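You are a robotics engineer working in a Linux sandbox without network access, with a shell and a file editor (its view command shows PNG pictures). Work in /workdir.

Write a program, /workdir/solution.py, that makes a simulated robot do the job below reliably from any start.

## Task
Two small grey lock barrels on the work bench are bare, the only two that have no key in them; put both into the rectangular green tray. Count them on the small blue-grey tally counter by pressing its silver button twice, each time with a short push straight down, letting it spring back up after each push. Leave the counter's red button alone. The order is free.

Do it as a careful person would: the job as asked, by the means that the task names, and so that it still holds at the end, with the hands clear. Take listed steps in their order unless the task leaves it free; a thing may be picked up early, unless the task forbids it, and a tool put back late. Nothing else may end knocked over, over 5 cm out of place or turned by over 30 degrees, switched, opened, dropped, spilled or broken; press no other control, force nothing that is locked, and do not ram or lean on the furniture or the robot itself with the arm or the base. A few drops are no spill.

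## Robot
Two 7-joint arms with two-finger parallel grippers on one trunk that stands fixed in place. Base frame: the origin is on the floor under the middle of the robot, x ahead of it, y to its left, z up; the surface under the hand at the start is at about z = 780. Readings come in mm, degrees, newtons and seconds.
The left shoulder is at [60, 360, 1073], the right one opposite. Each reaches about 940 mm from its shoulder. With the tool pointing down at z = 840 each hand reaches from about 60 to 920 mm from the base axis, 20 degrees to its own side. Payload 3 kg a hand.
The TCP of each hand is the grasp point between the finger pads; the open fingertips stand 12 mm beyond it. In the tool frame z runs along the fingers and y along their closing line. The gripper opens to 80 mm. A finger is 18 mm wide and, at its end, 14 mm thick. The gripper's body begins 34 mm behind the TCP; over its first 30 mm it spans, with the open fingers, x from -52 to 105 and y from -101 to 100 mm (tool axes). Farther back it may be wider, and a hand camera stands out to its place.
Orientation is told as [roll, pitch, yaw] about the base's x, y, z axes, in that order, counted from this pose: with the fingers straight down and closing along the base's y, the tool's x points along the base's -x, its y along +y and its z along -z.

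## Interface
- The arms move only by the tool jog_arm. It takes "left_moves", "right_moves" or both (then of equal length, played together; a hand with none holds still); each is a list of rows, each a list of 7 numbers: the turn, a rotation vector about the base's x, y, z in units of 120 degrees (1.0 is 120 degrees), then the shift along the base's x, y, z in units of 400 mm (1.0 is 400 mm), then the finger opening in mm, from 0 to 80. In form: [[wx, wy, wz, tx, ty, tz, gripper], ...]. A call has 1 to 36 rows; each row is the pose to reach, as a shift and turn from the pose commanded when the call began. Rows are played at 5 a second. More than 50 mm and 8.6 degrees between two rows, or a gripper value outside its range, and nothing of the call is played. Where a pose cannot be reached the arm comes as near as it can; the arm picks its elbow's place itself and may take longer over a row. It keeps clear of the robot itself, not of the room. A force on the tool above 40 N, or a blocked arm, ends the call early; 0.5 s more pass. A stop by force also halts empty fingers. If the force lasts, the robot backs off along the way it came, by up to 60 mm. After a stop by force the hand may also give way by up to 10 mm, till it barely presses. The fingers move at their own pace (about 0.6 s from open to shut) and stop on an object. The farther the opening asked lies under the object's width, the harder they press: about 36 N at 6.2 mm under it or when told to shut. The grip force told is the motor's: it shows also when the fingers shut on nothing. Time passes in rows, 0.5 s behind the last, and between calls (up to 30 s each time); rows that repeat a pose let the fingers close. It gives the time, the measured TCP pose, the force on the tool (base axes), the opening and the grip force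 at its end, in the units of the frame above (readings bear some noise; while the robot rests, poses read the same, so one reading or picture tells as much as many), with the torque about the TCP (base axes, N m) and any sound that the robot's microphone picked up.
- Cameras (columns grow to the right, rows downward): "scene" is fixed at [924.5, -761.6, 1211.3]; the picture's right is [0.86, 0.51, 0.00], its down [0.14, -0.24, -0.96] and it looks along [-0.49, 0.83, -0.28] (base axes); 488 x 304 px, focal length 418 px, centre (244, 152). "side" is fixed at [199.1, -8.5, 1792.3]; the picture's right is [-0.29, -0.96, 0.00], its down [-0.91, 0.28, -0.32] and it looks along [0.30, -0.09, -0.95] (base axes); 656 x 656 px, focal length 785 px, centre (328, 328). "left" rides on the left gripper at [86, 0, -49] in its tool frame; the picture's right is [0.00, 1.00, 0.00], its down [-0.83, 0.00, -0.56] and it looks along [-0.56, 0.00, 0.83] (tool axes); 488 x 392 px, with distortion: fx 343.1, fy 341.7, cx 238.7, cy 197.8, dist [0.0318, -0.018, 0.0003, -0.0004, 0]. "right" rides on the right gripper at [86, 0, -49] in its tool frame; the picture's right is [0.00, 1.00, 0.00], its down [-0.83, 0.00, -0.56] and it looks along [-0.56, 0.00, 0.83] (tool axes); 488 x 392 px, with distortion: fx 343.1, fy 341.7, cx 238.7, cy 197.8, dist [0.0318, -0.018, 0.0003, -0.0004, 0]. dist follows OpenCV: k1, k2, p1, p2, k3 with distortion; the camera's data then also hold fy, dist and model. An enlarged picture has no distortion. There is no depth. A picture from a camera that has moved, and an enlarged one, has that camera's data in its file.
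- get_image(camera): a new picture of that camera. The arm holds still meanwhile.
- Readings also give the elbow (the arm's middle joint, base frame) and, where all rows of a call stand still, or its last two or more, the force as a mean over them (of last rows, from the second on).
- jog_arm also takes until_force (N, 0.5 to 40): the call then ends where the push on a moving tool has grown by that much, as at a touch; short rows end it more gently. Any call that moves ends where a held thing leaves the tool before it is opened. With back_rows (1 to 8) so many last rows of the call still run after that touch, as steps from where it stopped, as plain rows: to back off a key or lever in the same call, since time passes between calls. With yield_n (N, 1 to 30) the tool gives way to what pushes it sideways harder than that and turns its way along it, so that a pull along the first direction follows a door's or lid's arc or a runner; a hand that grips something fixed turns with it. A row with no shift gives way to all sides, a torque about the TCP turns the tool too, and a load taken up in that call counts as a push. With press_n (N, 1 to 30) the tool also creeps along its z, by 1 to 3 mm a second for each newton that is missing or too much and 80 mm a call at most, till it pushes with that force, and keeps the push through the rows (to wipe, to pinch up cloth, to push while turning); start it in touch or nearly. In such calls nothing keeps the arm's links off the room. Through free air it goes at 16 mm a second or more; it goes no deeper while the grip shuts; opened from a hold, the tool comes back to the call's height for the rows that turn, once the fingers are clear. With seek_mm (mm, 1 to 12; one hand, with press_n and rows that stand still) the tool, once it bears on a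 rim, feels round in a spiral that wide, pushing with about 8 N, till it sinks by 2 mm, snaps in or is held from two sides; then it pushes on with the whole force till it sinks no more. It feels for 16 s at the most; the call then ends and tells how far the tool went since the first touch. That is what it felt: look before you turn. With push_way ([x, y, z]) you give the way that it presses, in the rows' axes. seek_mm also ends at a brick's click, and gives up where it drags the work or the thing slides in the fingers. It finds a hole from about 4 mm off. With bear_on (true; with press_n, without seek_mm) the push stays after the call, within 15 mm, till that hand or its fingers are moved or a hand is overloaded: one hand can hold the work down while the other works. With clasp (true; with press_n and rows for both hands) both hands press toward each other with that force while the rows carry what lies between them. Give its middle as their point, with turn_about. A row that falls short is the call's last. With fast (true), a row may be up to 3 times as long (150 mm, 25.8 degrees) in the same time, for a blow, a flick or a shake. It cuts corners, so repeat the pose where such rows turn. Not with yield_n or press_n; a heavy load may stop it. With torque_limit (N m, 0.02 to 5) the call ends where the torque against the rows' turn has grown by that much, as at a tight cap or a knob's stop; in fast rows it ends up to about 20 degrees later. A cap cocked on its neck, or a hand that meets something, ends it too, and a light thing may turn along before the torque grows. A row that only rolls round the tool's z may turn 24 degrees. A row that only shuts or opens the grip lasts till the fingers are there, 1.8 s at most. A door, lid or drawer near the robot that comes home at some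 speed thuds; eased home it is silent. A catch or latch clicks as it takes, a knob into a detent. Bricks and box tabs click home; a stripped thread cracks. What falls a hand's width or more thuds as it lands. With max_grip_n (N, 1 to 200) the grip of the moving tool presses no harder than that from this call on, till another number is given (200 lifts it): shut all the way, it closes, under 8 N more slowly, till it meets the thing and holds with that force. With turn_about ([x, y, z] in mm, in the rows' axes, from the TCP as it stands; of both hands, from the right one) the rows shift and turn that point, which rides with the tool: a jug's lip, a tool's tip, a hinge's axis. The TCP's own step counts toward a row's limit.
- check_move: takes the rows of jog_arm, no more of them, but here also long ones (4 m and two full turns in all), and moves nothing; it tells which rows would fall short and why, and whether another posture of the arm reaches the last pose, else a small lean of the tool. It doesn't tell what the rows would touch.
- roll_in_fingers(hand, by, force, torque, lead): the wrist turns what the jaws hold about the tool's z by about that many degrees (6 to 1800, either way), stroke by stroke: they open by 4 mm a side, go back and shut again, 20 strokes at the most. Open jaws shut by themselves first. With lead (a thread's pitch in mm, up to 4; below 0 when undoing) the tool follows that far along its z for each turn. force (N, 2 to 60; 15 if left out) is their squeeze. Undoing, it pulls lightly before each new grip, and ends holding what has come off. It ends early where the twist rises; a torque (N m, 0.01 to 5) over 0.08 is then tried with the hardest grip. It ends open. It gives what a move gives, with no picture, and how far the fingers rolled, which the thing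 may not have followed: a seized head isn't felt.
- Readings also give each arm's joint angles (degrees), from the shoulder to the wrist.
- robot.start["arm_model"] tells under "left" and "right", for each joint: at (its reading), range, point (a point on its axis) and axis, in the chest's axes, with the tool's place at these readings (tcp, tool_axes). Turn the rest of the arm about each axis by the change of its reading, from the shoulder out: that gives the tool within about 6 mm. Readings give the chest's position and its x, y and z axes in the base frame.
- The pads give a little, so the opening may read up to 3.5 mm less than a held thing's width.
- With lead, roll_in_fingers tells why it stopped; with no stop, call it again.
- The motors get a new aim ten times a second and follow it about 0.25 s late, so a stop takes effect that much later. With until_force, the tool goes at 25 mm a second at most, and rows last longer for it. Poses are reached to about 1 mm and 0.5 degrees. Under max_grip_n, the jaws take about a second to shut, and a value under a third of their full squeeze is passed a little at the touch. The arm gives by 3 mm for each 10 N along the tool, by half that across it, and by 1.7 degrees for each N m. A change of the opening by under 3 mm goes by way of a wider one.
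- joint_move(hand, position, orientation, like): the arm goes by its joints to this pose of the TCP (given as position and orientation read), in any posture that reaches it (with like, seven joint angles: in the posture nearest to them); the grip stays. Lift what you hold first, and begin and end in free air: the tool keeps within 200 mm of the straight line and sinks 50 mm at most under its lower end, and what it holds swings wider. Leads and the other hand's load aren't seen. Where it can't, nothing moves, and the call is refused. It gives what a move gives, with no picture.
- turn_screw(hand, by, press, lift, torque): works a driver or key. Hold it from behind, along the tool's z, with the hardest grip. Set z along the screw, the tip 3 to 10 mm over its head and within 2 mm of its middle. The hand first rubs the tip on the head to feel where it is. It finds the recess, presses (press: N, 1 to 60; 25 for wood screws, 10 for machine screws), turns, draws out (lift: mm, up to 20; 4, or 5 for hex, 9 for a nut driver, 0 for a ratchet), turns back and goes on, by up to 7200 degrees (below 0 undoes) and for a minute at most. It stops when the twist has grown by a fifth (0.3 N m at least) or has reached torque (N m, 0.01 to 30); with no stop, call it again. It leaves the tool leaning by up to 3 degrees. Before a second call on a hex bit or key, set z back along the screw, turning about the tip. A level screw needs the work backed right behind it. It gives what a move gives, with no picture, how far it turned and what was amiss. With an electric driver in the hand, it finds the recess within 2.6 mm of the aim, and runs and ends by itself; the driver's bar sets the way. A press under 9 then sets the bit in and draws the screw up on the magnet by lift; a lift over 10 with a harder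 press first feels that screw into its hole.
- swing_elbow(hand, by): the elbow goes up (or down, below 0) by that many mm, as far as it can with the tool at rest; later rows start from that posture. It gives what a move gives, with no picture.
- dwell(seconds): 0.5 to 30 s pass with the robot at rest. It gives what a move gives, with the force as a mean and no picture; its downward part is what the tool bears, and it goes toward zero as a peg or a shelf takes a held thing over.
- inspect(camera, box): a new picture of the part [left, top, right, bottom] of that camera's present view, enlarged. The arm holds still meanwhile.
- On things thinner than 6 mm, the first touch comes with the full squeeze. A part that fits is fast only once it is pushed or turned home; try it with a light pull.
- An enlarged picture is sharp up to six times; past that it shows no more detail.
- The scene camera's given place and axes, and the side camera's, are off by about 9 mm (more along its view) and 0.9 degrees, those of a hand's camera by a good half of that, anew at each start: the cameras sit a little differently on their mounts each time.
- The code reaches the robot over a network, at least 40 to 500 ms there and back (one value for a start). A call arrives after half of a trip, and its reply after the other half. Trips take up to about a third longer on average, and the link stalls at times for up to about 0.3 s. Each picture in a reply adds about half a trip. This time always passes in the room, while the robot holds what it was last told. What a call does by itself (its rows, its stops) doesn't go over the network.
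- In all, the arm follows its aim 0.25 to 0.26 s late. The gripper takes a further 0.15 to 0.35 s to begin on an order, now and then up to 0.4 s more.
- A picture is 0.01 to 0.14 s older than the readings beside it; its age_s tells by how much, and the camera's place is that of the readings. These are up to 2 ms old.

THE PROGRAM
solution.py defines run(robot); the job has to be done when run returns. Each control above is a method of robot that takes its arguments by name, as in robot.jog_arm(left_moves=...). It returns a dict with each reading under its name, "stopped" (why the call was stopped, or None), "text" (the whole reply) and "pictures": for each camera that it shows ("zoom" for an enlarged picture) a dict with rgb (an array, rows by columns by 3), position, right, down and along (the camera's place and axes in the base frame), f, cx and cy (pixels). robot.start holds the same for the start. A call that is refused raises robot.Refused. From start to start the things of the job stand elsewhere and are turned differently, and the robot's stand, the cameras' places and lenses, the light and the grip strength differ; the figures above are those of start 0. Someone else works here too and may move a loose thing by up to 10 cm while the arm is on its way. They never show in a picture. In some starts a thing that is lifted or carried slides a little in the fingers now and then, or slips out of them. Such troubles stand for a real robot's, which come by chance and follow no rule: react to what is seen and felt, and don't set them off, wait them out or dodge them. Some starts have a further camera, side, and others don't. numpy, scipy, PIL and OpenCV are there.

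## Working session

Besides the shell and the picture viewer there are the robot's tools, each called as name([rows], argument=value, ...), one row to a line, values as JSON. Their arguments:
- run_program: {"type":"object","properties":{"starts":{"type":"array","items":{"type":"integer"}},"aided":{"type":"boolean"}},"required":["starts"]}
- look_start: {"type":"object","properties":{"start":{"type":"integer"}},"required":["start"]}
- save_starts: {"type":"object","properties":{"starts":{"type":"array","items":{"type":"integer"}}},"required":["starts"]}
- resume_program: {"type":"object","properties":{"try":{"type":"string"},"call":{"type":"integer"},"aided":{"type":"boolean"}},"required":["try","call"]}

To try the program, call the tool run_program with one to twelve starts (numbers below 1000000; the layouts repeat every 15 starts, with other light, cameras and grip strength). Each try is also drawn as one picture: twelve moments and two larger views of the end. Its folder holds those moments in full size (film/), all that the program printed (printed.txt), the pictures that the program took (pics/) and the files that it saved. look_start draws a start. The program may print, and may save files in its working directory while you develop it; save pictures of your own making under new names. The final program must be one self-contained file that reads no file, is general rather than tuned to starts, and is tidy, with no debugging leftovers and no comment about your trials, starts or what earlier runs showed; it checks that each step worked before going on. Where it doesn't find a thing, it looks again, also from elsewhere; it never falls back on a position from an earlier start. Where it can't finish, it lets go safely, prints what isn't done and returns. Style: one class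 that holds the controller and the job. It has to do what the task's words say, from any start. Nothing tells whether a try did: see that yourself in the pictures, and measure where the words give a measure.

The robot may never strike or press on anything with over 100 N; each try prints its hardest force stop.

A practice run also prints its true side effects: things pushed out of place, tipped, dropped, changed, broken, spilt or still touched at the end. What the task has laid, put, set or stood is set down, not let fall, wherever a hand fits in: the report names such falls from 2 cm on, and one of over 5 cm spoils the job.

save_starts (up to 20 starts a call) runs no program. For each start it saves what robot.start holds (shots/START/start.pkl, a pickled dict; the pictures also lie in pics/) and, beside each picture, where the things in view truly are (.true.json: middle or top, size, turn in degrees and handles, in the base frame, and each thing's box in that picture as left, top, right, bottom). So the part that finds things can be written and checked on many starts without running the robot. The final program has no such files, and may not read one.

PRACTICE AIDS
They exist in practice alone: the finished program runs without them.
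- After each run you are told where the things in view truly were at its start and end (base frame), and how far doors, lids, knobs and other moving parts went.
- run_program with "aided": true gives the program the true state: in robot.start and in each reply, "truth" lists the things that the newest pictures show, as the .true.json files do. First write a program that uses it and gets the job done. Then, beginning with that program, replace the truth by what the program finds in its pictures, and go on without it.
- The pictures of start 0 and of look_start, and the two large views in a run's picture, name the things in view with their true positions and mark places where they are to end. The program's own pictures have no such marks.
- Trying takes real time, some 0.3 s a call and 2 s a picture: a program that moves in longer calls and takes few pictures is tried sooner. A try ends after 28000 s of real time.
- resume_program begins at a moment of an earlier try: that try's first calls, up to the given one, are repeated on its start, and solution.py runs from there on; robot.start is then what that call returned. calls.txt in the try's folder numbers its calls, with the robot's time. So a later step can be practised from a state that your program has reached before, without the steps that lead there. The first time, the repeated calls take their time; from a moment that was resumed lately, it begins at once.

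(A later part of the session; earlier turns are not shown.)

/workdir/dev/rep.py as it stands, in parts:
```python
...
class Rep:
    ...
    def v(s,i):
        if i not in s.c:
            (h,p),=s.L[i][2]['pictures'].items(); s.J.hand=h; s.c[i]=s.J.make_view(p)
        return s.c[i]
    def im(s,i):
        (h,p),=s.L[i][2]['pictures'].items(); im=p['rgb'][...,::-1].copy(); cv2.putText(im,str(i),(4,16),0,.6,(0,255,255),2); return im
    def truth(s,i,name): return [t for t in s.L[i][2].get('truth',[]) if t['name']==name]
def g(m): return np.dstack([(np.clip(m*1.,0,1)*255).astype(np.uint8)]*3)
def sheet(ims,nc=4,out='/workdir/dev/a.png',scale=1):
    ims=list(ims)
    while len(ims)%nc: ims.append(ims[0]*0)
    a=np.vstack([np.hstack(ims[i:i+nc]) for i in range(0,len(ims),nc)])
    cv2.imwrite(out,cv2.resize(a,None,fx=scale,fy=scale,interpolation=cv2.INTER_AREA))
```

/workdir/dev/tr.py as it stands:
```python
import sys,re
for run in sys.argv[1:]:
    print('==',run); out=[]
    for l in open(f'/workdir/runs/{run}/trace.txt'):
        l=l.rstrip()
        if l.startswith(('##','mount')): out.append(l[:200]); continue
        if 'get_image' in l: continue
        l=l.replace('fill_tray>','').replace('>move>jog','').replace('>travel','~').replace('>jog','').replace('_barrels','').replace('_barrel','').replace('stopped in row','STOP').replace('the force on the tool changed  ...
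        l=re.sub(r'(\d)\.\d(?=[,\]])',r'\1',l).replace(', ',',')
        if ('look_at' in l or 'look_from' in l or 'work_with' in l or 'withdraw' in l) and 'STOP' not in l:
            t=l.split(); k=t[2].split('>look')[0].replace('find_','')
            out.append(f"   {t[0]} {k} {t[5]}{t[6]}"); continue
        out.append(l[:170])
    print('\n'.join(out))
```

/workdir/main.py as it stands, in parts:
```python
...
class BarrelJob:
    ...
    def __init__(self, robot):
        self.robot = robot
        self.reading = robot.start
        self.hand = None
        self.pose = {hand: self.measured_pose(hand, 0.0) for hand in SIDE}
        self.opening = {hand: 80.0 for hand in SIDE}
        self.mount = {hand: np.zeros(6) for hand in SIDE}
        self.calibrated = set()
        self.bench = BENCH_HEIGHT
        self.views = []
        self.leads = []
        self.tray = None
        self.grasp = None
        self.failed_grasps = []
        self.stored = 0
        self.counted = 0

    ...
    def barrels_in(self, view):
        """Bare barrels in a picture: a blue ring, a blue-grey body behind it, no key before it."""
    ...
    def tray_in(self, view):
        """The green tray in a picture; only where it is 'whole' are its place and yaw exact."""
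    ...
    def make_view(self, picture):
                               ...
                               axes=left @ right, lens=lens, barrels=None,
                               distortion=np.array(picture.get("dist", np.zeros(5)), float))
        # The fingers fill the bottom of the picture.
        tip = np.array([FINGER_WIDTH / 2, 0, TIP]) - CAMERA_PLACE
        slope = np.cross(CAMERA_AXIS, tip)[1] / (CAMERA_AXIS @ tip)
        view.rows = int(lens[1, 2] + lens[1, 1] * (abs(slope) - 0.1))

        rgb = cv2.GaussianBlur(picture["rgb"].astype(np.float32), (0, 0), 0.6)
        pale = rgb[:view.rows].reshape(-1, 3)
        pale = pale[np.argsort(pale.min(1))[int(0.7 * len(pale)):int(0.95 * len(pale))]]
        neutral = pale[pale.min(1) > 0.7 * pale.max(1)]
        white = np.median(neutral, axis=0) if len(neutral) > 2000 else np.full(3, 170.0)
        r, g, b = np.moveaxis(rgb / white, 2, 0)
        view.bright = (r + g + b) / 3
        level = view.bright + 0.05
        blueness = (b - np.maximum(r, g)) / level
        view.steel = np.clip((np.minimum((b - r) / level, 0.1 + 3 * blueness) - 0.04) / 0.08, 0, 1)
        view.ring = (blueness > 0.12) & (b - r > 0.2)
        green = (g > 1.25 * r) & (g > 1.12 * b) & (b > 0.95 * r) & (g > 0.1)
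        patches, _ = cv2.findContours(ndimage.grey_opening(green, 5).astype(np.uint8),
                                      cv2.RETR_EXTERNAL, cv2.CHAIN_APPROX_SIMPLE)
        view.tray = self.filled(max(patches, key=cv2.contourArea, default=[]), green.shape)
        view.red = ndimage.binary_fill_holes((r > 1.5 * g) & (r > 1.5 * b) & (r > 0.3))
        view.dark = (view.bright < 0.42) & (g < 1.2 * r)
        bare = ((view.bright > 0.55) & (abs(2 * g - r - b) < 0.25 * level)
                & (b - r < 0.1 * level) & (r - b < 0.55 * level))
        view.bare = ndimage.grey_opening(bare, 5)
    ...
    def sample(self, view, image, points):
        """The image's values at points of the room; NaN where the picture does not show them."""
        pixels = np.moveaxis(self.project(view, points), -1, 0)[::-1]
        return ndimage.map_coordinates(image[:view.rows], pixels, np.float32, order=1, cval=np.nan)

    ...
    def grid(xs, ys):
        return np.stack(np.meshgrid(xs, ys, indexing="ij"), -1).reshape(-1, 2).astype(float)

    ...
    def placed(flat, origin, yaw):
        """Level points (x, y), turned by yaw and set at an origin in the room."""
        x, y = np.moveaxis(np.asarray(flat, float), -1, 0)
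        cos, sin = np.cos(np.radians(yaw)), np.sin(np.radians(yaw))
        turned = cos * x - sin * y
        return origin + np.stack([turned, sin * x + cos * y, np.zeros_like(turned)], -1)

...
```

run_program(starts=[1,2,3,5,6,7], aided=true)

```text
start 1: the program ran to its end; ended at 188 s after 88 calls; force stops 0; side effects: none; picture: runs/008_start1/film.png
truly, at the start (base frame, mm): lock barrel middle [784.0, 83.0, 786.0], turned -150.0 degrees; parts tray middle [369.0, -77.0, 797.0], turned 116.0 degrees; lock barrel middle [529.0, -7.0, 786.0], turned 87.0 degrees; count key middle [504.0, -293.0, 830.0], slid to -0.0 (shut 0.0, open 6.0); zero key middle [504.0, -264.0, 830.0], slid to -0.0 (shut 0.0, open 6.0); lock set middle [597.0, -252.0, 786.0], turned -95.0 degrees; lock set middle [597.0, -353.0, 786.0], turned 95.0 degrees; lock set middle [737.0, 270.0, 795.0], turned 104.0 degrees; lock set middle [645.0, -36.0, 789.0], turned 150.0 degrees; key pair middle [779.0, 261.0, 795.0], turned 119.0 degrees; key pair middle [745.0, 294.0, 808.0], turned 15.0 degrees; lock set middle [777.0, -72.0, 831.0], turned -107.0 degrees; desk lamp middle [365.0, -550.0, 1008.0], turned 145.0 degrees; key pair middle [792.0, 287.0, 803.0], turned 154.0 degrees; lock set middle [768.0, -51.0, 804.0], turned 179.0 degrees; lock set middle [779.0, -67.0, 818.0], turned 143.0 degrees
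truly, at the end (base frame, mm): lock barrel middle [354.0, -87.0, 790.0], turned -64.0 degrees; parts tray middle [369.0, -77.0, 797.0], turned 116.0 degrees; lock barrel middle [393.0, -89.0, 790.0], turned 25.0 degrees; count key middle [504.0, -293.0, 830.0], slid to -0.0 (shut 0.0, open 6.0); zero key middle [504.0, -264.0, 830.0], slid to -0.0 (shut 0.0, open 6.0); lock set middle [645.0, -36.0, 789.0], turned 150.0 degrees; key pair middle [694.0, -98.0, 809.0], turned 79.0 degrees; lock set middle [597.0, -252.0, 786.0], turned -95.0 degrees; lock set middle [700.0, -151.0, 812.0], turned -51.0 degrees; lock set middle [687.0, -136.0, 794.0], turned -80.0 degrees; lock set middle [704.0, -78.0, 799.0], turned 4.0 degrees; key pair middle [724.0, -93.0, 803.0], turned 29.0 degrees; lock set middle [703.0, -186.0, 804.0], turned -3.0 degrees; key pair middle [694.0, -211.0, 793.0], turned -53.0 degrees; key pair middle [707.0, -154.0, 786.0], turned -71.0 degrees; lock set middle [713.0, -81.0, 788.0], turned 97.0 degrees
truly, parts that move: count key slides from 0 (shut) to 6 (open) mm: -0 at the start, -0 to -0 on the way, -0 at the end; zero key slides from 0 (shut) to 6 (open) mm: -0 at the start, -0 to -0 on the way, -0 at the end
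88 Done: 2 of 2 barrels in the tray, 2 of 2 counted.

start 2: the program ran to its end; ended at 164 s after 88 calls; force stops 0; side effects: none; picture: runs/008_start2/film.png
truly, at the start (base frame, mm): lock barrel middle [784.0, 83.0, 786.0], turned -150.0 degrees; parts tray middle [337.0, -191.0, 797.0], turned -93.0 degrees; lock barrel middle [529.0, -7.0, 786.0], turned 87.0 degrees; count key middle [504.0, -293.0, 830.0], slid to -0.0 (shut 0.0, open 6.0); zero key middle [504.0, -264.0, 830.0], slid to -0.0 (shut 0.0, open 6.0); desk lamp middle [365.0, -551.0, 1008.0], turned 145.0 degrees; lock set middle [645.0, -36.0, 789.0], turned 150.0 degrees; lock set middle [777.0, -72.0, 831.0], turned -107.0 degrees; lock set middle [704.0, -78.0, 799.0], turned 4.0 degrees; lock set middle [779.0, -67.0, 818.0], turned 143.0 degrees; lock set middle [768.0, -51.0, 804.0], turned 179.0 degrees; key pair middle [724.0, -94.0, 803.0], turned 29.0 degrees; key pair middle [694.0, -98.0, 809.0], turned 79.0 degrees; lock set middle [597.0, -353.0, 786.0], turned 95.0 degrees; key pair middle [728.0, -48.0, 792.0], turned -164.0 degrees; lock set middle [597.0, -252.0, 786.0], turned -95.0 degrees
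truly, at the end (base frame, mm): lock barrel middle [317.0, -198.0, 790.0], turned -94.0 degrees; parts tray middle [337.0, -191.0, 797.0], turned -93.0 degrees; lock barrel middle [343.0, -212.0, 790.0], turned 176.0 degrees; count key middle [504.0, -293.0, 830.0], slid to -0.0 (shut 0.0, open 6.0); zero key middle [504.0, -264.0, 830.0], slid to -0.0 (shut 0.0, open 6.0); lock set middle [645.0, -36.0, 789.0], turned 150.0 degrees; key pair middle [694.0, -98.0, 809.0], turned 79.0 degrees; lock set middle [597.0, -252.0, 786.0], turned -95.0 degrees; lock set middle [700.0, -151.0, 812.0], turned -51.0 degrees; lock set middle [687.0, -136.0, 794.0], turned -80.0 degrees; lock set middle [704.0, -78.0, 799.0], turned 4.0 degrees; key pair middle [724.0, -94.0, 803.0], turned 29.0 degrees; lock set middle [703.0, -187.0, 804.0], turned -3.0 degrees; key pair middle [694.0, -212.0, 793.0], turned -53.0 degrees; key pair middle [707.0, -154.0, 786.0], turned -71.0 degrees; lock set middle [713.0, -82.0, 788.0], turned 97.0 degrees
truly, parts that move: count key slides from 0 (shut) to 6 (open) mm: -0 at the start, -0 to -0 on the way, -0 at the end; zero key slides from 0 (shut) to 6 (open) mm: -0 at the start, -0 to -0 on the way, -0 at the end
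88 Done: 2 of 2 barrels in the tray, 2 of 2 counted.

start 3: the program ran to its end; ended at 183 s after 88 calls; force stops 0; side effects: none; picture: runs/008_start3/film.png
truly, at the start (base frame, mm): lock barrel middle [784.0, 83.0, 786.0], turned -150.0 degrees; parts tray middle [418.0, -57.0, 797.0], turned 116.0 degrees; lock barrel middle [529.0, -7.0, 786.0], turned 87.0 degrees; count key middle [504.0, -293.0, 830.0], slid to -0.0 (shut 0.0, open 6.0); zero key middle [504.0, -264.0, 830.0], slid to -0.0 (shut 0.0, open 6.0); desk lamp middle [365.0, -551.0, 1008.0], turned 145.0 degrees; lock set middle [597.0, -252.0, 786.0], turned -95.0 degrees; lock set middle [645.0, -36.0, 789.0], turned 150.0 degrees; lock set middle [597.0, -353.0, 786.0], turned 95.0 degrees; lock set middle [704.0, -78.0, 799.0], turned 4.0 degrees; key pair middle [694.0, -98.0, 809.0], turned 79.0 degrees; key pair middle [728.0, -48.0, 792.0], turned -164.0 degrees; key pair middle [724.0, -94.0, 803.0], turned 29.0 degrees; lock set middle [768.0, -51.0, 804.0], turned 179.0 degrees; lock set middle [777.0, -72.0, 831.0], turned -107.0 degrees; lock set middle [713.0, -82.0, 788.0], turned 97.0 degrees
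truly, at the end (base frame, mm): lock barrel middle [404.0, -70.0, 790.0], turned -65.0 degrees; parts tray middle [418.0, -57.0, 797.0], turned 116.0 degrees; lock barrel middle [441.0, -68.0, 790.0], turned 27.0 degrees; count key middle [504.0, -293.0, 830.0], slid to -0.0 (shut 0.0, open 6.0); zero key middle [504.0, -264.0, 830.0], slid to -0.0 (shut 0.0, open 6.0); lock set middle [645.0, -36.0, 789.0], turned 150.0 degrees; key pair middle [694.0, -98.0, 809.0], turned 79.0 degrees; lock set middle [597.0, -252.0, 786.0], turned -95.0 degrees; lock set middle [700.0, -151.0, 812.0], turned -51.0 degrees; lock set middle [687.0, -136.0, 794.0], turned -80.0 degrees; lock set middle [704.0, -78.0, 799.0], turned 4.0 degrees; key pair middle [724.0, -94.0, 803.0], turned 29.0 degrees; lock set middle [703.0, -187.0, 804.0], turned -3.0 degrees; key pair middle [694.0, -212.0, 793.0], turned -53.0 degrees; key pair middle [707.0, -154.0, 786.0], turned -71.0 degrees; lock set middle [713.0, -82.0, 788.0], turned 97.0 degrees
truly, parts that move: count key slides from 0 (shut) to 6 (open) mm: -0 at the start, -0 to -0 on the way, -0 at the end; zero key slides from 0 (shut) to 6 (open) mm: -0 at the start, -0 to -0 on the way, -0 at the end
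88 Done: 2 of 2 barrels in the tray, 2 of 2 counted.

start 5: the program ran to its end; ended at 221 s after 98 calls; force stops 0; side effects: none; picture: runs/008_start5/film.png
truly, at the start (base frame, mm): lock barrel middle [784.0, 83.0, 786.0], turned -150.0 degrees; parts tray middle [335.0, -117.0, 797.0], turned -136.0 degrees; lock barrel middle [529.0, -7.0, 786.0], turned 87.0 degrees; count key middle [504.0, -293.0, 830.0], slid to -0.0 (shut 0.0, open 6.0); zero key middle [504.0, -264.0, 830.0], slid to -0.0 (shut 0.0, open 6.0); lock set middle [597.0, -353.0, 786.0], turned 95.0 degrees; desk lamp middle [365.0, -550.0, 1008.0], turned 145.0 degrees; lock set middle [645.0, -36.0, 789.0], turned 150.0 degrees; lock set middle [777.0, -72.0, 831.0], turned -107.0 degrees; lock set middle [597.0, -252.0, 786.0], turned -95.0 degrees; lock set middle [779.0, -67.0, 818.0], turned 143.0 degrees; lock set middle [704.0, -78.0, 799.0], turned 4.0 degrees; lock set middle [768.0, -51.0, 804.0], turned 179.0 degrees; key pair middle [708.0, -315.0, 801.0], turned -11.0 degrees; key pair middle [729.0, -48.0, 792.0], turned -164.0 degrees; key tote middle [692.0, -521.0, 830.0], turned 100.0 degrees
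truly, at the end (base frame, mm): lock barrel middle [314.0, -109.0, 790.0], turned -135.0 degrees; parts tray middle [335.0, -117.0, 797.0], turned -136.0 degrees; lock barrel middle [326.0, -137.0, 790.0], turned 133.0 degrees; count key middle [504.0, -293.0, 830.0], slid to -0.0 (shut 0.0, open 6.0); zero key middle [504.0, -264.0, 830.0], slid to -0.0 (shut 0.0, open 6.0); lock set middle [645.0, -36.0, 789.0], turned 150.0 degrees; key pair middle [694.0, -98.0, 809.0], turned 79.0 degrees; lock set middle [597.0, -252.0, 786.0], turned -95.0 degrees; lock set middle [700.0, -151.0, 812.0], turned -51.0 degrees; lock set middle [687.0, -136.0, 794.0], turned -80.0 degrees; lock set middle [704.0, -78.0, 799.0], turned 4.0 degrees; key pair middle [724.0, -93.0, 803.0], turned 29.0 degrees; lock set middle [703.0, -186.0, 804.0], turned -3.0 degrees; key pair middle [694.0, -211.0, 793.0], turned -53.0 degrees; key pair middle [707.0, -154.0, 786.0], turned -71.0 degrees; lock set middle [713.0, -81.0, 788.0], turned 97.0 degrees
truly, parts that move: count key slides from 0 (shut) to 6 (open) mm: -0 at the start, -0 to -0 on the way, -0 at the end; zero key slides from 0 (shut) to 6 (open) mm: -0 at the start, -0 to -0 on the way, -0 at the end
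20 Trying again: the barrel no longer lies as it did
98 Done: 2 of 2 barrels in the tray, 2 of 2 counted.

start 6: the program ran to its end; ended at 189 s after 88 calls; force stops 0; side effects: none; picture: runs/008_start6/film.png
truly, at the start (base frame, mm): lock barrel middle [784.0, 83.0, 786.0], turned -150.0 degrees; parts tray middle [412.0, -53.0, 797.0], turned -12.0 degrees; lock barrel middle [529.0, -7.0, 786.0], turned 87.0 degrees; count key middle [504.0, -293.0, 830.0], slid to -0.0 (shut 0.0, open 6.0); zero key middle [504.0, -264.0, 830.0], slid to -0.0 (shut 0.0, open 6.0); lock set middle [597.0, -353.0, 786.0], turned 95.0 degrees; lock set middle [597.0, -252.0, 786.0], turned -95.0 degrees; key pair middle [708.0, -316.0, 801.0], turned -11.0 degrees; lock set middle [719.0, -250.0, 802.0], turned 28.0 degrees; key pair middle [730.0, -323.0, 801.0], turned 82.0 degrees; lock set middle [743.0, -284.0, 810.0], turned -90.0 degrees; lock set middle [733.0, -264.0, 796.0], turned 55.0 degrees; key pair middle [703.0, -245.0, 789.0], turned -29.0 degrees; lock set middle [785.0, -313.0, 818.0], turned 14.0 degrees; lock set middle [719.0, -304.0, 790.0], turned 23.0 degrees; lock set middle [703.0, -187.0, 804.0], turned -3.0 degrees
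truly, at the end (base frame, mm): lock barrel middle [414.0, -72.0, 790.0], turned 168.0 degrees; parts tray middle [412.0, -53.0, 797.0], turned -12.0 degrees; lock barrel middle [436.0, -43.0, 790.0], turned 78.0 degrees; count key middle [504.0, -293.0, 830.0], slid to -0.0 (shut 0.0, open 6.0); zero key middle [504.0, -264.0, 830.0], slid to -0.0 (shut 0.0, open 6.0); lock set middle [645.0, -36.0, 789.0], turned 150.0 degrees; key pair middle [694.0, -98.0, 809.0], turned 79.0 degrees; lock set middle [597.0, -252.0, 786.0], turned -95.0 degrees; lock set middle [700.0, -151.0, 812.0], turned -51.0 degrees; lock set middle [687.0, -136.0, 794.0], turned -80.0 degrees; lock set middle [704.0, -78.0, 799.0], turned 4.0 degrees; key pair middle [724.0, -94.0, 803.0], turned 29.0 degrees; lock set middle [703.0, -187.0, 804.0], turned -3.0 degrees; key pair middle [694.0, -212.0, 793.0], turned -53.0 degrees; key pair middle [707.0, -154.0, 786.0], turned -71.0 degrees; lock set middle [713.0, -82.0, 788.0], turned 97.0 degrees
truly, parts that move: count key slides from 0 (shut) to 6 (open) mm: -0 at the start, -0 to -0 on the way, -0 at the end; zero key slides from 0 (shut) to 6 (open) mm: -0 at the start, -0 to -0 on the way, -0 at the end
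88 Done: 2 of 2 barrels in the tray, 2 of 2 counted.

start 7: the program ran to its end; ended at 227 s after 101 calls; force stops 0; side effects: none; picture: runs/008_start7/film.png
truly, at the start (base frame, mm): lock barrel middle [784.0, 33.0, 786.0], turned -150.0 degrees; parts tray middle [348.0, -86.0, 797.0], turned 105.0 degrees; lock barrel middle [529.0, -57.0, 786.0], turned 87.0 degrees; count key middle [504.0, -343.0, 830.0], slid to -0.0 (shut 0.0, open 6.0); zero key middle [504.0, -314.0, 830.0], slid to -0.0 (shut 0.0, open 6.0); desk lamp middle [365.0, -601.0, 1008.0], turned 145.0 degrees; lock set middle [597.0, -302.0, 786.0], turned -95.0 degrees; lock set middle [597.0, -403.0, 786.0], turned 95.0 degrees; lock set middle [645.0, -86.0, 789.0], turned 150.0 degrees
truly, at the end (base frame, mm): lock barrel middle [784.0, 33.0, 786.0], turned -150.0 degrees; parts tray middle [348.0, -86.0, 797.0], turned 105.0 degrees; lock barrel middle [532.0, -72.0, 786.0], turned 107.0 degrees; count key middle [504.0, -343.0, 830.0], slid to -0.0 (shut 0.0, open 6.0); lock set middle [645.0, -86.0, 789.0], turned 150.0 degrees; key pair middle [745.0, 244.0, 808.0], turned 15.0 degrees
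truly, parts that move: count key slides from 0 (shut) to 6 (open) mm: -0 at the start, -0 to -0 on the way, -0 at the end; zero key slides from 0 (shut) to 6 (open) mm: -0 at the start, -0 to -0 on the way, -0 at the end
31 Trying again: the tray has been moved
38 Trying again: the tray has been moved
45 Trying again: the tray has been moved
52 Trying again: the tray has been moved
59 Trying again: the tray has been moved
66 Trying again: the tray has been moved
73 Trying again: the tray has been moved
80 Trying again: the tray has been moved
87 Trying again: the tray has been moved
94 Trying again: the tray has been moved
94 Giving up: the barrels are not all in the tray
101 Not done: 0 of 2 barrels in the tray, 0 of 2 counted.
```

```bash
cd /workdir && python3 dev/tr.py 008_start5 | grep -E "pick|place|##" | cut -c1-110 | head -14; python3 dev/tr.py 008_start7 | grep -E "pick|place|##|tray" | cut -c1-110 | head -22; python3 - <<'E'
import sys; sys.path.insert(0,'/workdir/dev')
from rep import *
R=Rep('008_start5'); ids=[i for i in R.pics if 12<i<24][:4]; ims=[R.im(i) for i in ids]
for i in R.pics[:12]: print(i,[(t['centre'],t['yaw']) for t in R.truth(i,'lock barrel')],[(b.centre,round(b.yaw),round(b.score,2)) for b in R.J.barrels_in(R.v(i))])
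R=Rep('008_start7'); ids=[i for i in R.pics if 12<i<33]; print(ids); ids=[ids[0],ids[-2],ids[-1]]
ims+=[R.im(i) for i in ids]+[g(R.v(ids[1]).tray)]
for i in ids: print(R.J.tray_in(R.v(i)))
print(R.J.mount,R.J.bench)
sheet(ims,4,scale=.9)
E
```

```text
   14 pick>loose>examine [486,-28,1030][-0,-0,28]
   16 pick>loose>examine [487,18,1031][0,0,-31]
18 t42.5 pick~ l n15 [528,-8,905] [0,8,-91] F[0,-0,-0] w29.9 q7=-40.2
19 t44.3 pick~ l n4 [528,-8,865] [0,7,-91] F[0,0,0] w29.9 q7=-38.4
## Trying again: the barrel no longer lies as it did
   24 pick>loose>examine [485,-30,1030][0,0,28]
   26 pick>loose>examine [487,19,1030][0,-0,-31]
28 t64.8 pick~ l n15 [529,-7,906] [0,-3,-91] F[0,0,0] w29.9 q7=-52.2
29 t66.5 pick~ l n4 [529,-7,867] [0,-3,-91] F[-0,-0,-0] w29.9 q7=-51.2
31 t68.9 pick l n4 [529,-9,839] [0,-3,-91] F[0,-0,-0] w29.9 q7=-50.4
32 t73.0 pick>feel_down l n17 [529,-9,792] [0,-3,-91] F[0,-0,0] w30.0 q7=-49.2 STOP 16 (left hand): uf was ask
33 t74.6 pick l n3 [529,-10,794] [0,-3,-91] F[0,0,0] w30.1 q7=-49.2
34 t76.7 pick>grip l n3 [529,-10,793] [0,-3,-91] F[-0,-0,-0] w12.6 q7=-49.2
35 t78.7 place>carry l n5 [528,-9,841] [0,-3,-91] F[0,-0,-0] w12.6 q7=-50.2
   12 check_tray>tray>search [352,-88,989][-0,9,-40]
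   14 pick>loose>examine [483,-73,1028][0,0,18]
   16 pick>loose>examine [492,-24,1030][-0,0,-41]
18 t38.5 pick~ l n9 [528,-59,905] [-0,-0,-73] F[0,-0,0] w30.2 q7=-27.0
19 t40.1 pick~ l n4 [528,-58,865] [0,-0,-73] F[-1,0,0] w30.2 q7=-26.2
21 t42.3 pick l n4 [528,-60,837] [-0,-0,-73] F[-0,0,0] w30.2 q7=-25.6
22 t46.4 pick>feel_down l n17 [529,-60,792] [0,-0,-73] F[-0,-0,-0] w30.2 q7=-24.6 STOP 16 (left hand): uf was 
23 t47.8 pick l n3 [529,-60,793] [-0,-0,-73] F[-0,-0,0] w30.2 q7=-24.7
24 t49.6 pick>grip l n3 [529,-60,793] [-0,-0,-73] F[-0,0,0] w12.6 q7=-24.7
25 t51.5 place>carry l n5 [528,-60,840] [-0,-0,-73] F[0,-0,-0] w12.6 q7=-25.4
26 t55.0 place>carry l n12 [506,36,840] [-0,-0,-29] F[0,1,1] w12.6 q7=8.3
27 t58.7 place>carry l n14 [364,-105,839] [0,0,14] F[-0,-0,0] w12.6 q7=71.2
   29 place>tray>search [364,-106,905][0,0,15]
   30 place>tray>search [351,-90,989][0,10,-41]
## Trying again: the tray has been moved
32 t68.6 place>carry l n11 [349,-89,840] [0,10,-41] F[0,-0,0] w12.6 q7=13.9
33 t71.6 place>carry l n10 [418,22,841] [0,5,-13] F[-0,-0,-0] w12.6 q7=24.9
34 t74.5 place>carry l n10 [365,-103,840] [0,0,14] F[0,-0,-0] w12.6 q7=68.5
   36 place>tray>search [365,-104,904][0,0,14]
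   37 place>tray>search [351,-90,990][0,10,-41]
## Trying again: the tray has been moved
39 t84.5 place>carry l n11 [351,-91,840] [0,10,-41] F[0,-0,-0] w12.6 q7=11.8
5 [([784.0, 83.0, 786.0], -150.0), ([529.0, -7.0, 786.0], 87.0)] [(array([528.7,  -7. , 788.2]), 91, np.float64(0.85))]
7 [([784.0, 83.0, 786.0], -150.0), ([529.0, -7.0, 786.0], 87.0)] [(array([529. ,  -8.7, 788.2]), 88, np.float64(0.86))]
9 [([784.0, 83.0, 786.0], -150.0), ([529.0, -7.0, 786.0], 87.0)] [(array([528.8,  -6.7, 788.2]), 93, np.float64(0.87))]
11 [([784.0, 83.0, 786.0], -150.0), ([529.0, -7.0, 786.0], 87.0)] [(array([528.9,  -5.4, 788.2]), 88, np.float64(0.87))]
13 [([784.0, 83.0, 786.0], -150.0), ([529.0, -7.0, 786.0], 87.0)] []
15 [([784.0, 83.0, 786.0], -150.0), ([529.0, -7.0, 786.0], 87.0)] [(array([529. ,  -6.3, 788.2]), 87, np.float64(0.9))]
17 [([784.0, 83.0, 786.0], -150.0), ([529.0, -7.0, 786.0], 87.0)] [(array([528.8,  -8.1, 788.2]), 88, np.float64(0.84))]
20 [([784.0, 83.0, 786.0], -150.0), ([529.0, -7.0, 786.0], 87.0)] []
23 [([784.0, 83.0, 786.0], -150.0), ([529.0, -7.0, 786.0], 87.0)] []
25 [([784.0, 83.0, 786.0], -150.0), ([529.0, -7.0, 786.0], 87.0)] [(array([529.4,  -5.9, 788.2]), 90, np.float64(0.9))]
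27 [([784.0, 83.0, 786.0], -150.0), ([529.0, -7.0, 786.0], 87.0)] [(array([529.2,  -8.1, 788.2]), 88, np.float64(0.85))]
30 [([784.0, 83.0, 786.0], -150.0), ([529.0, -7.0, 786.0], 87.0)] [(array([528.8, -10. , 788.2]), 86, np.float64(0.88))]
[13, 15, 17, 20, 28, 31]
namespace(centre=array([347.9, -87. , 780.9]), yaw=105.01811599731445, whole=np.True_, range=np.float64(280.8051501421895))
namespace(centre=array([347.8, -89.2, 780.9]), yaw=104.89088726043701, whole=np.False_, range=np.float64(132.63624873274392))
namespace(centre=array([348.1, -87.2, 780.9]), yaw=105.05758762359619, whole=np.True_, range=np.float64(281.65744376768384))
{'left': array([-2.4,  4.6,  5.6, -0.2,  0.6,  0.5]), 'right': array([0., 0., 0., 0., 0., 0.])} 780.9399277379051
```

View /workdir/dev/a.png

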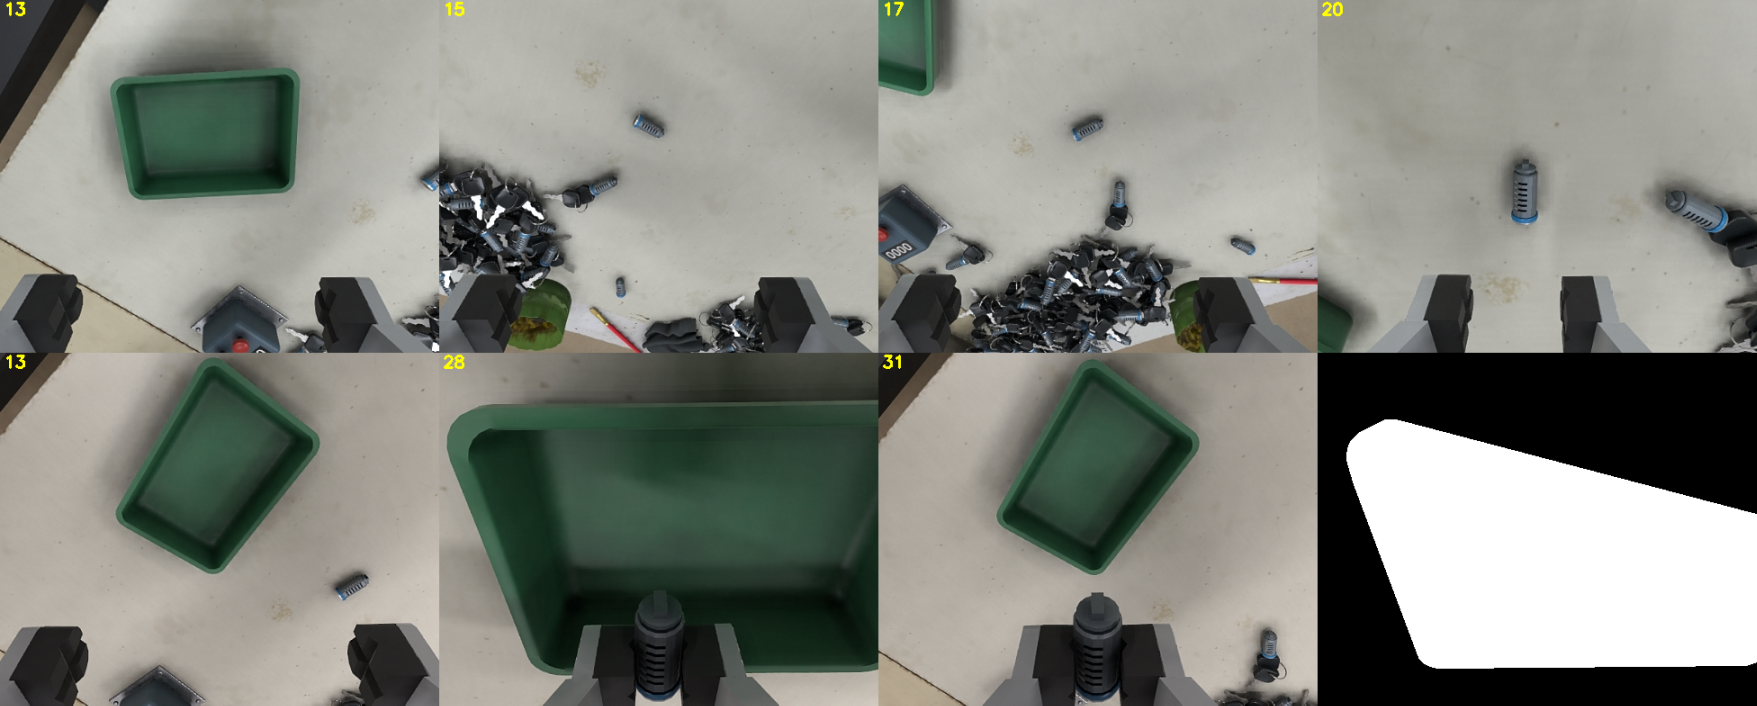

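```bash
cd /workdir && python3 - <<'E'
import sys; sys.path.insert(0,'/workdir/dev')
from rep import *
def white(rgb):
    pale = rgb[:272].reshape(-1, 3).astype(float)
    pale = pale[np.argsort(pale.min(1))[int(0.7 * len(pale)):int(0.95 * len(pale))]]
    neutral = pale[pale.min(1) > 0.7 * pale.max(1)]
    return np.median(neutral, axis=0),len(neutral)
ims=[]
for r in ('008_start7','008_start5','007_start0','008_start2'):
    R=Rep(r); print(r)
    W=[]
    for i in R.pics[:13]:
        p=list(R.L[i][2]['pictures'].values())[0]['rgb']; w,n=white(p); W.append(w)
        print('  ',i,R.L[i][0][-22:],w,np.round(w/w[1],3).tolist(),n) if r=='008_start7' else 0
    w=np.median(W[:4],axis=0)
    i=[i for i in R.pics if R.L[i][0].endswith('place_barrel>look')][0]
    p=cv2.GaussianBlur(list(R.L[i][2]['pictures'].values())[0]['rgb'].astype(np.float32),(0,0),1)/w
    rr,gg,bb=np.moveaxis(p,2,0)
    ims+=[R.im(i),g((gg/rr-1)/.5),g((gg/bb-1)/.5),g((gg>1.15*rr)&(gg>1.06*bb)&(bb>.95*rr)&(gg>.08))]
sheet(ims,4,scale=.7)
E
```

```text
008_start7
   5 rk_with>look_from>look [182. 176. 167.] [1.034, 1.0, 0.949] 33184
   7 rk_with>look_from>look [193. 186. 177.] [1.038, 1.0, 0.952] 33184
   9 rk_with>look_from>look [177. 171. 162.] [1.035, 1.0, 0.947] 33184
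   11 rk_with>look_from>look [185. 178. 168.] [1.039, 1.0, 0.944] 33184
   13 look_at>look_from>look [180. 174. 165.] [1.034, 1.0, 0.948] 33184
   15 look_at>look_from>look [184. 177. 168.] [1.04, 1.0, 0.949] 33184
   17 look_at>look_from>look [174. 167. 159.] [1.042, 1.0, 0.952] 33184
   20 _tray>pick_barrel>look [155. 149. 141.] [1.04, 1.0, 0.946] 33184
   28 tray>place_barrel>look [80. 91. 76.] [0.879, 1.0, 0.835] 26368
   31 look_at>look_from>look [176. 170. 160.] [1.035, 1.0, 0.941] 33184
   35 tray>place_barrel>look [74. 87. 73.] [0.851, 1.0, 0.839] 24087
   38 look_at>look_from>look [175. 169. 160.] [1.036, 1.0, 0.947] 33184
   42 tray>place_barrel>look [83. 91. 79.] [0.912, 1.0, 0.868] 24830
008_start5
007_start0
008_start2
```

View /workdir/dev/a.png

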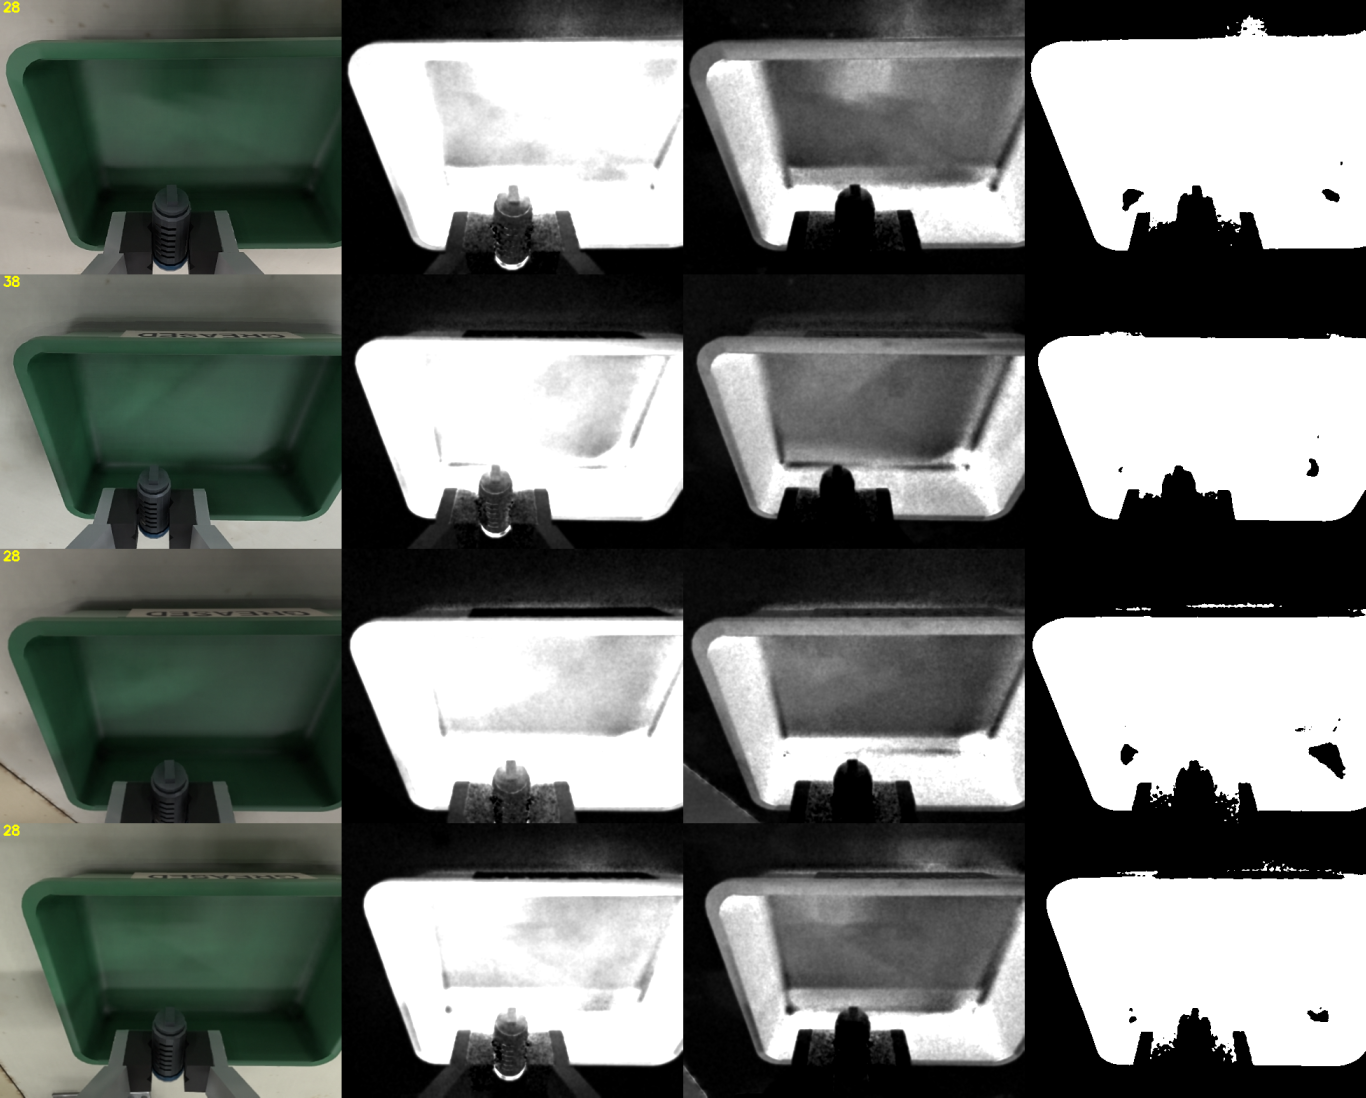

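```bash
cd /workdir && python3 - <<'E'
s=open('main.py').read()
def rep(a,b):
    global s
    assert s.count(a)==1,(a,s.count(a)); s=s.replace(a,b)
rep('''        pale = rgb[:view.rows].reshape(-1, 3)
        pale = pale[np.argsort(pale.min(1))[int(0.7 * len(pale)):int(0.95 * len(pale))]]
        neutral = pale[pale.min(1) > 0.7 * pale.max(1)]
        white = np.median(neutral, axis=0) if len(neutral) > 2000 else np.full(3, 170.0)
        r, g, b = np.moveaxis(rgb / white, 2, 0)
''','''        pale = rgb[:view.rows].reshape(-1, 3)
        pale = pale[np.argsort(pale.min(1))[int(0.7 * len(pale)):int(0.95 * len(pale))]]
        pale = np.median(pale, axis=0)
        # A camera's first picture shows mostly bare bench, which serves as its white.
        white = self.white.setdefault(self.hand, pale)
        r, g, b = np.moveaxis(rgb / white / max(pale.sum() / white.sum(), 0.7), 2, 0)
''')
rep('''        self.calibrated = set()
''','''        self.white = {}
        self.calibrated = set()
''')
rep("green = (g > 1.25 * r) & (g > 1.12 * b) & (b > 0.95 * r) & (g > 0.1)","green = (g > 1.28 * r) & (g > 1.09 * b) & (b > r) & (g > 0.08)")
open('main.py','w').write(s)
E
python3 - <<'E'
import sys; sys.path.insert(0,'/workdir/dev')
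from rep import *
import os
ims=[]
for r in ['007_start0','007_start4','008_start1','008_start2','008_start3','008_start5','008_start6']:
    R=Rep(r); J=R.J; a=[];b=[]
    for i in [i for i in R.pics if 'check_tray' in R.L[i][0]][-3:]:
        v=R.v(i); t=J.tray_in(v)
        P=J.placed(J.grid(np.arange(-70,70,.5),np.arange(-50,50,.5)),t.centre+[0,0,11],t.yaw).reshape(280,200,3)
        rgb=list(R.L[i][2]['pictures'].values())[0]['rgb']
        im=np.dstack([np.nan_to_num(J.sample(v,rgb[...,c].astype(np.float32),P)) for c in (2,1,0)]).astype(np.uint8)
        st=np.nan_to_num(J.sample(v,v.steel,P))
        a+=[np.clip(im*1.6,0,255).astype(np.uint8),g(st)]
    ims.append(np.hstack(a[2:]))
sheet(ims,2)
E
```

```text
(no output)
```

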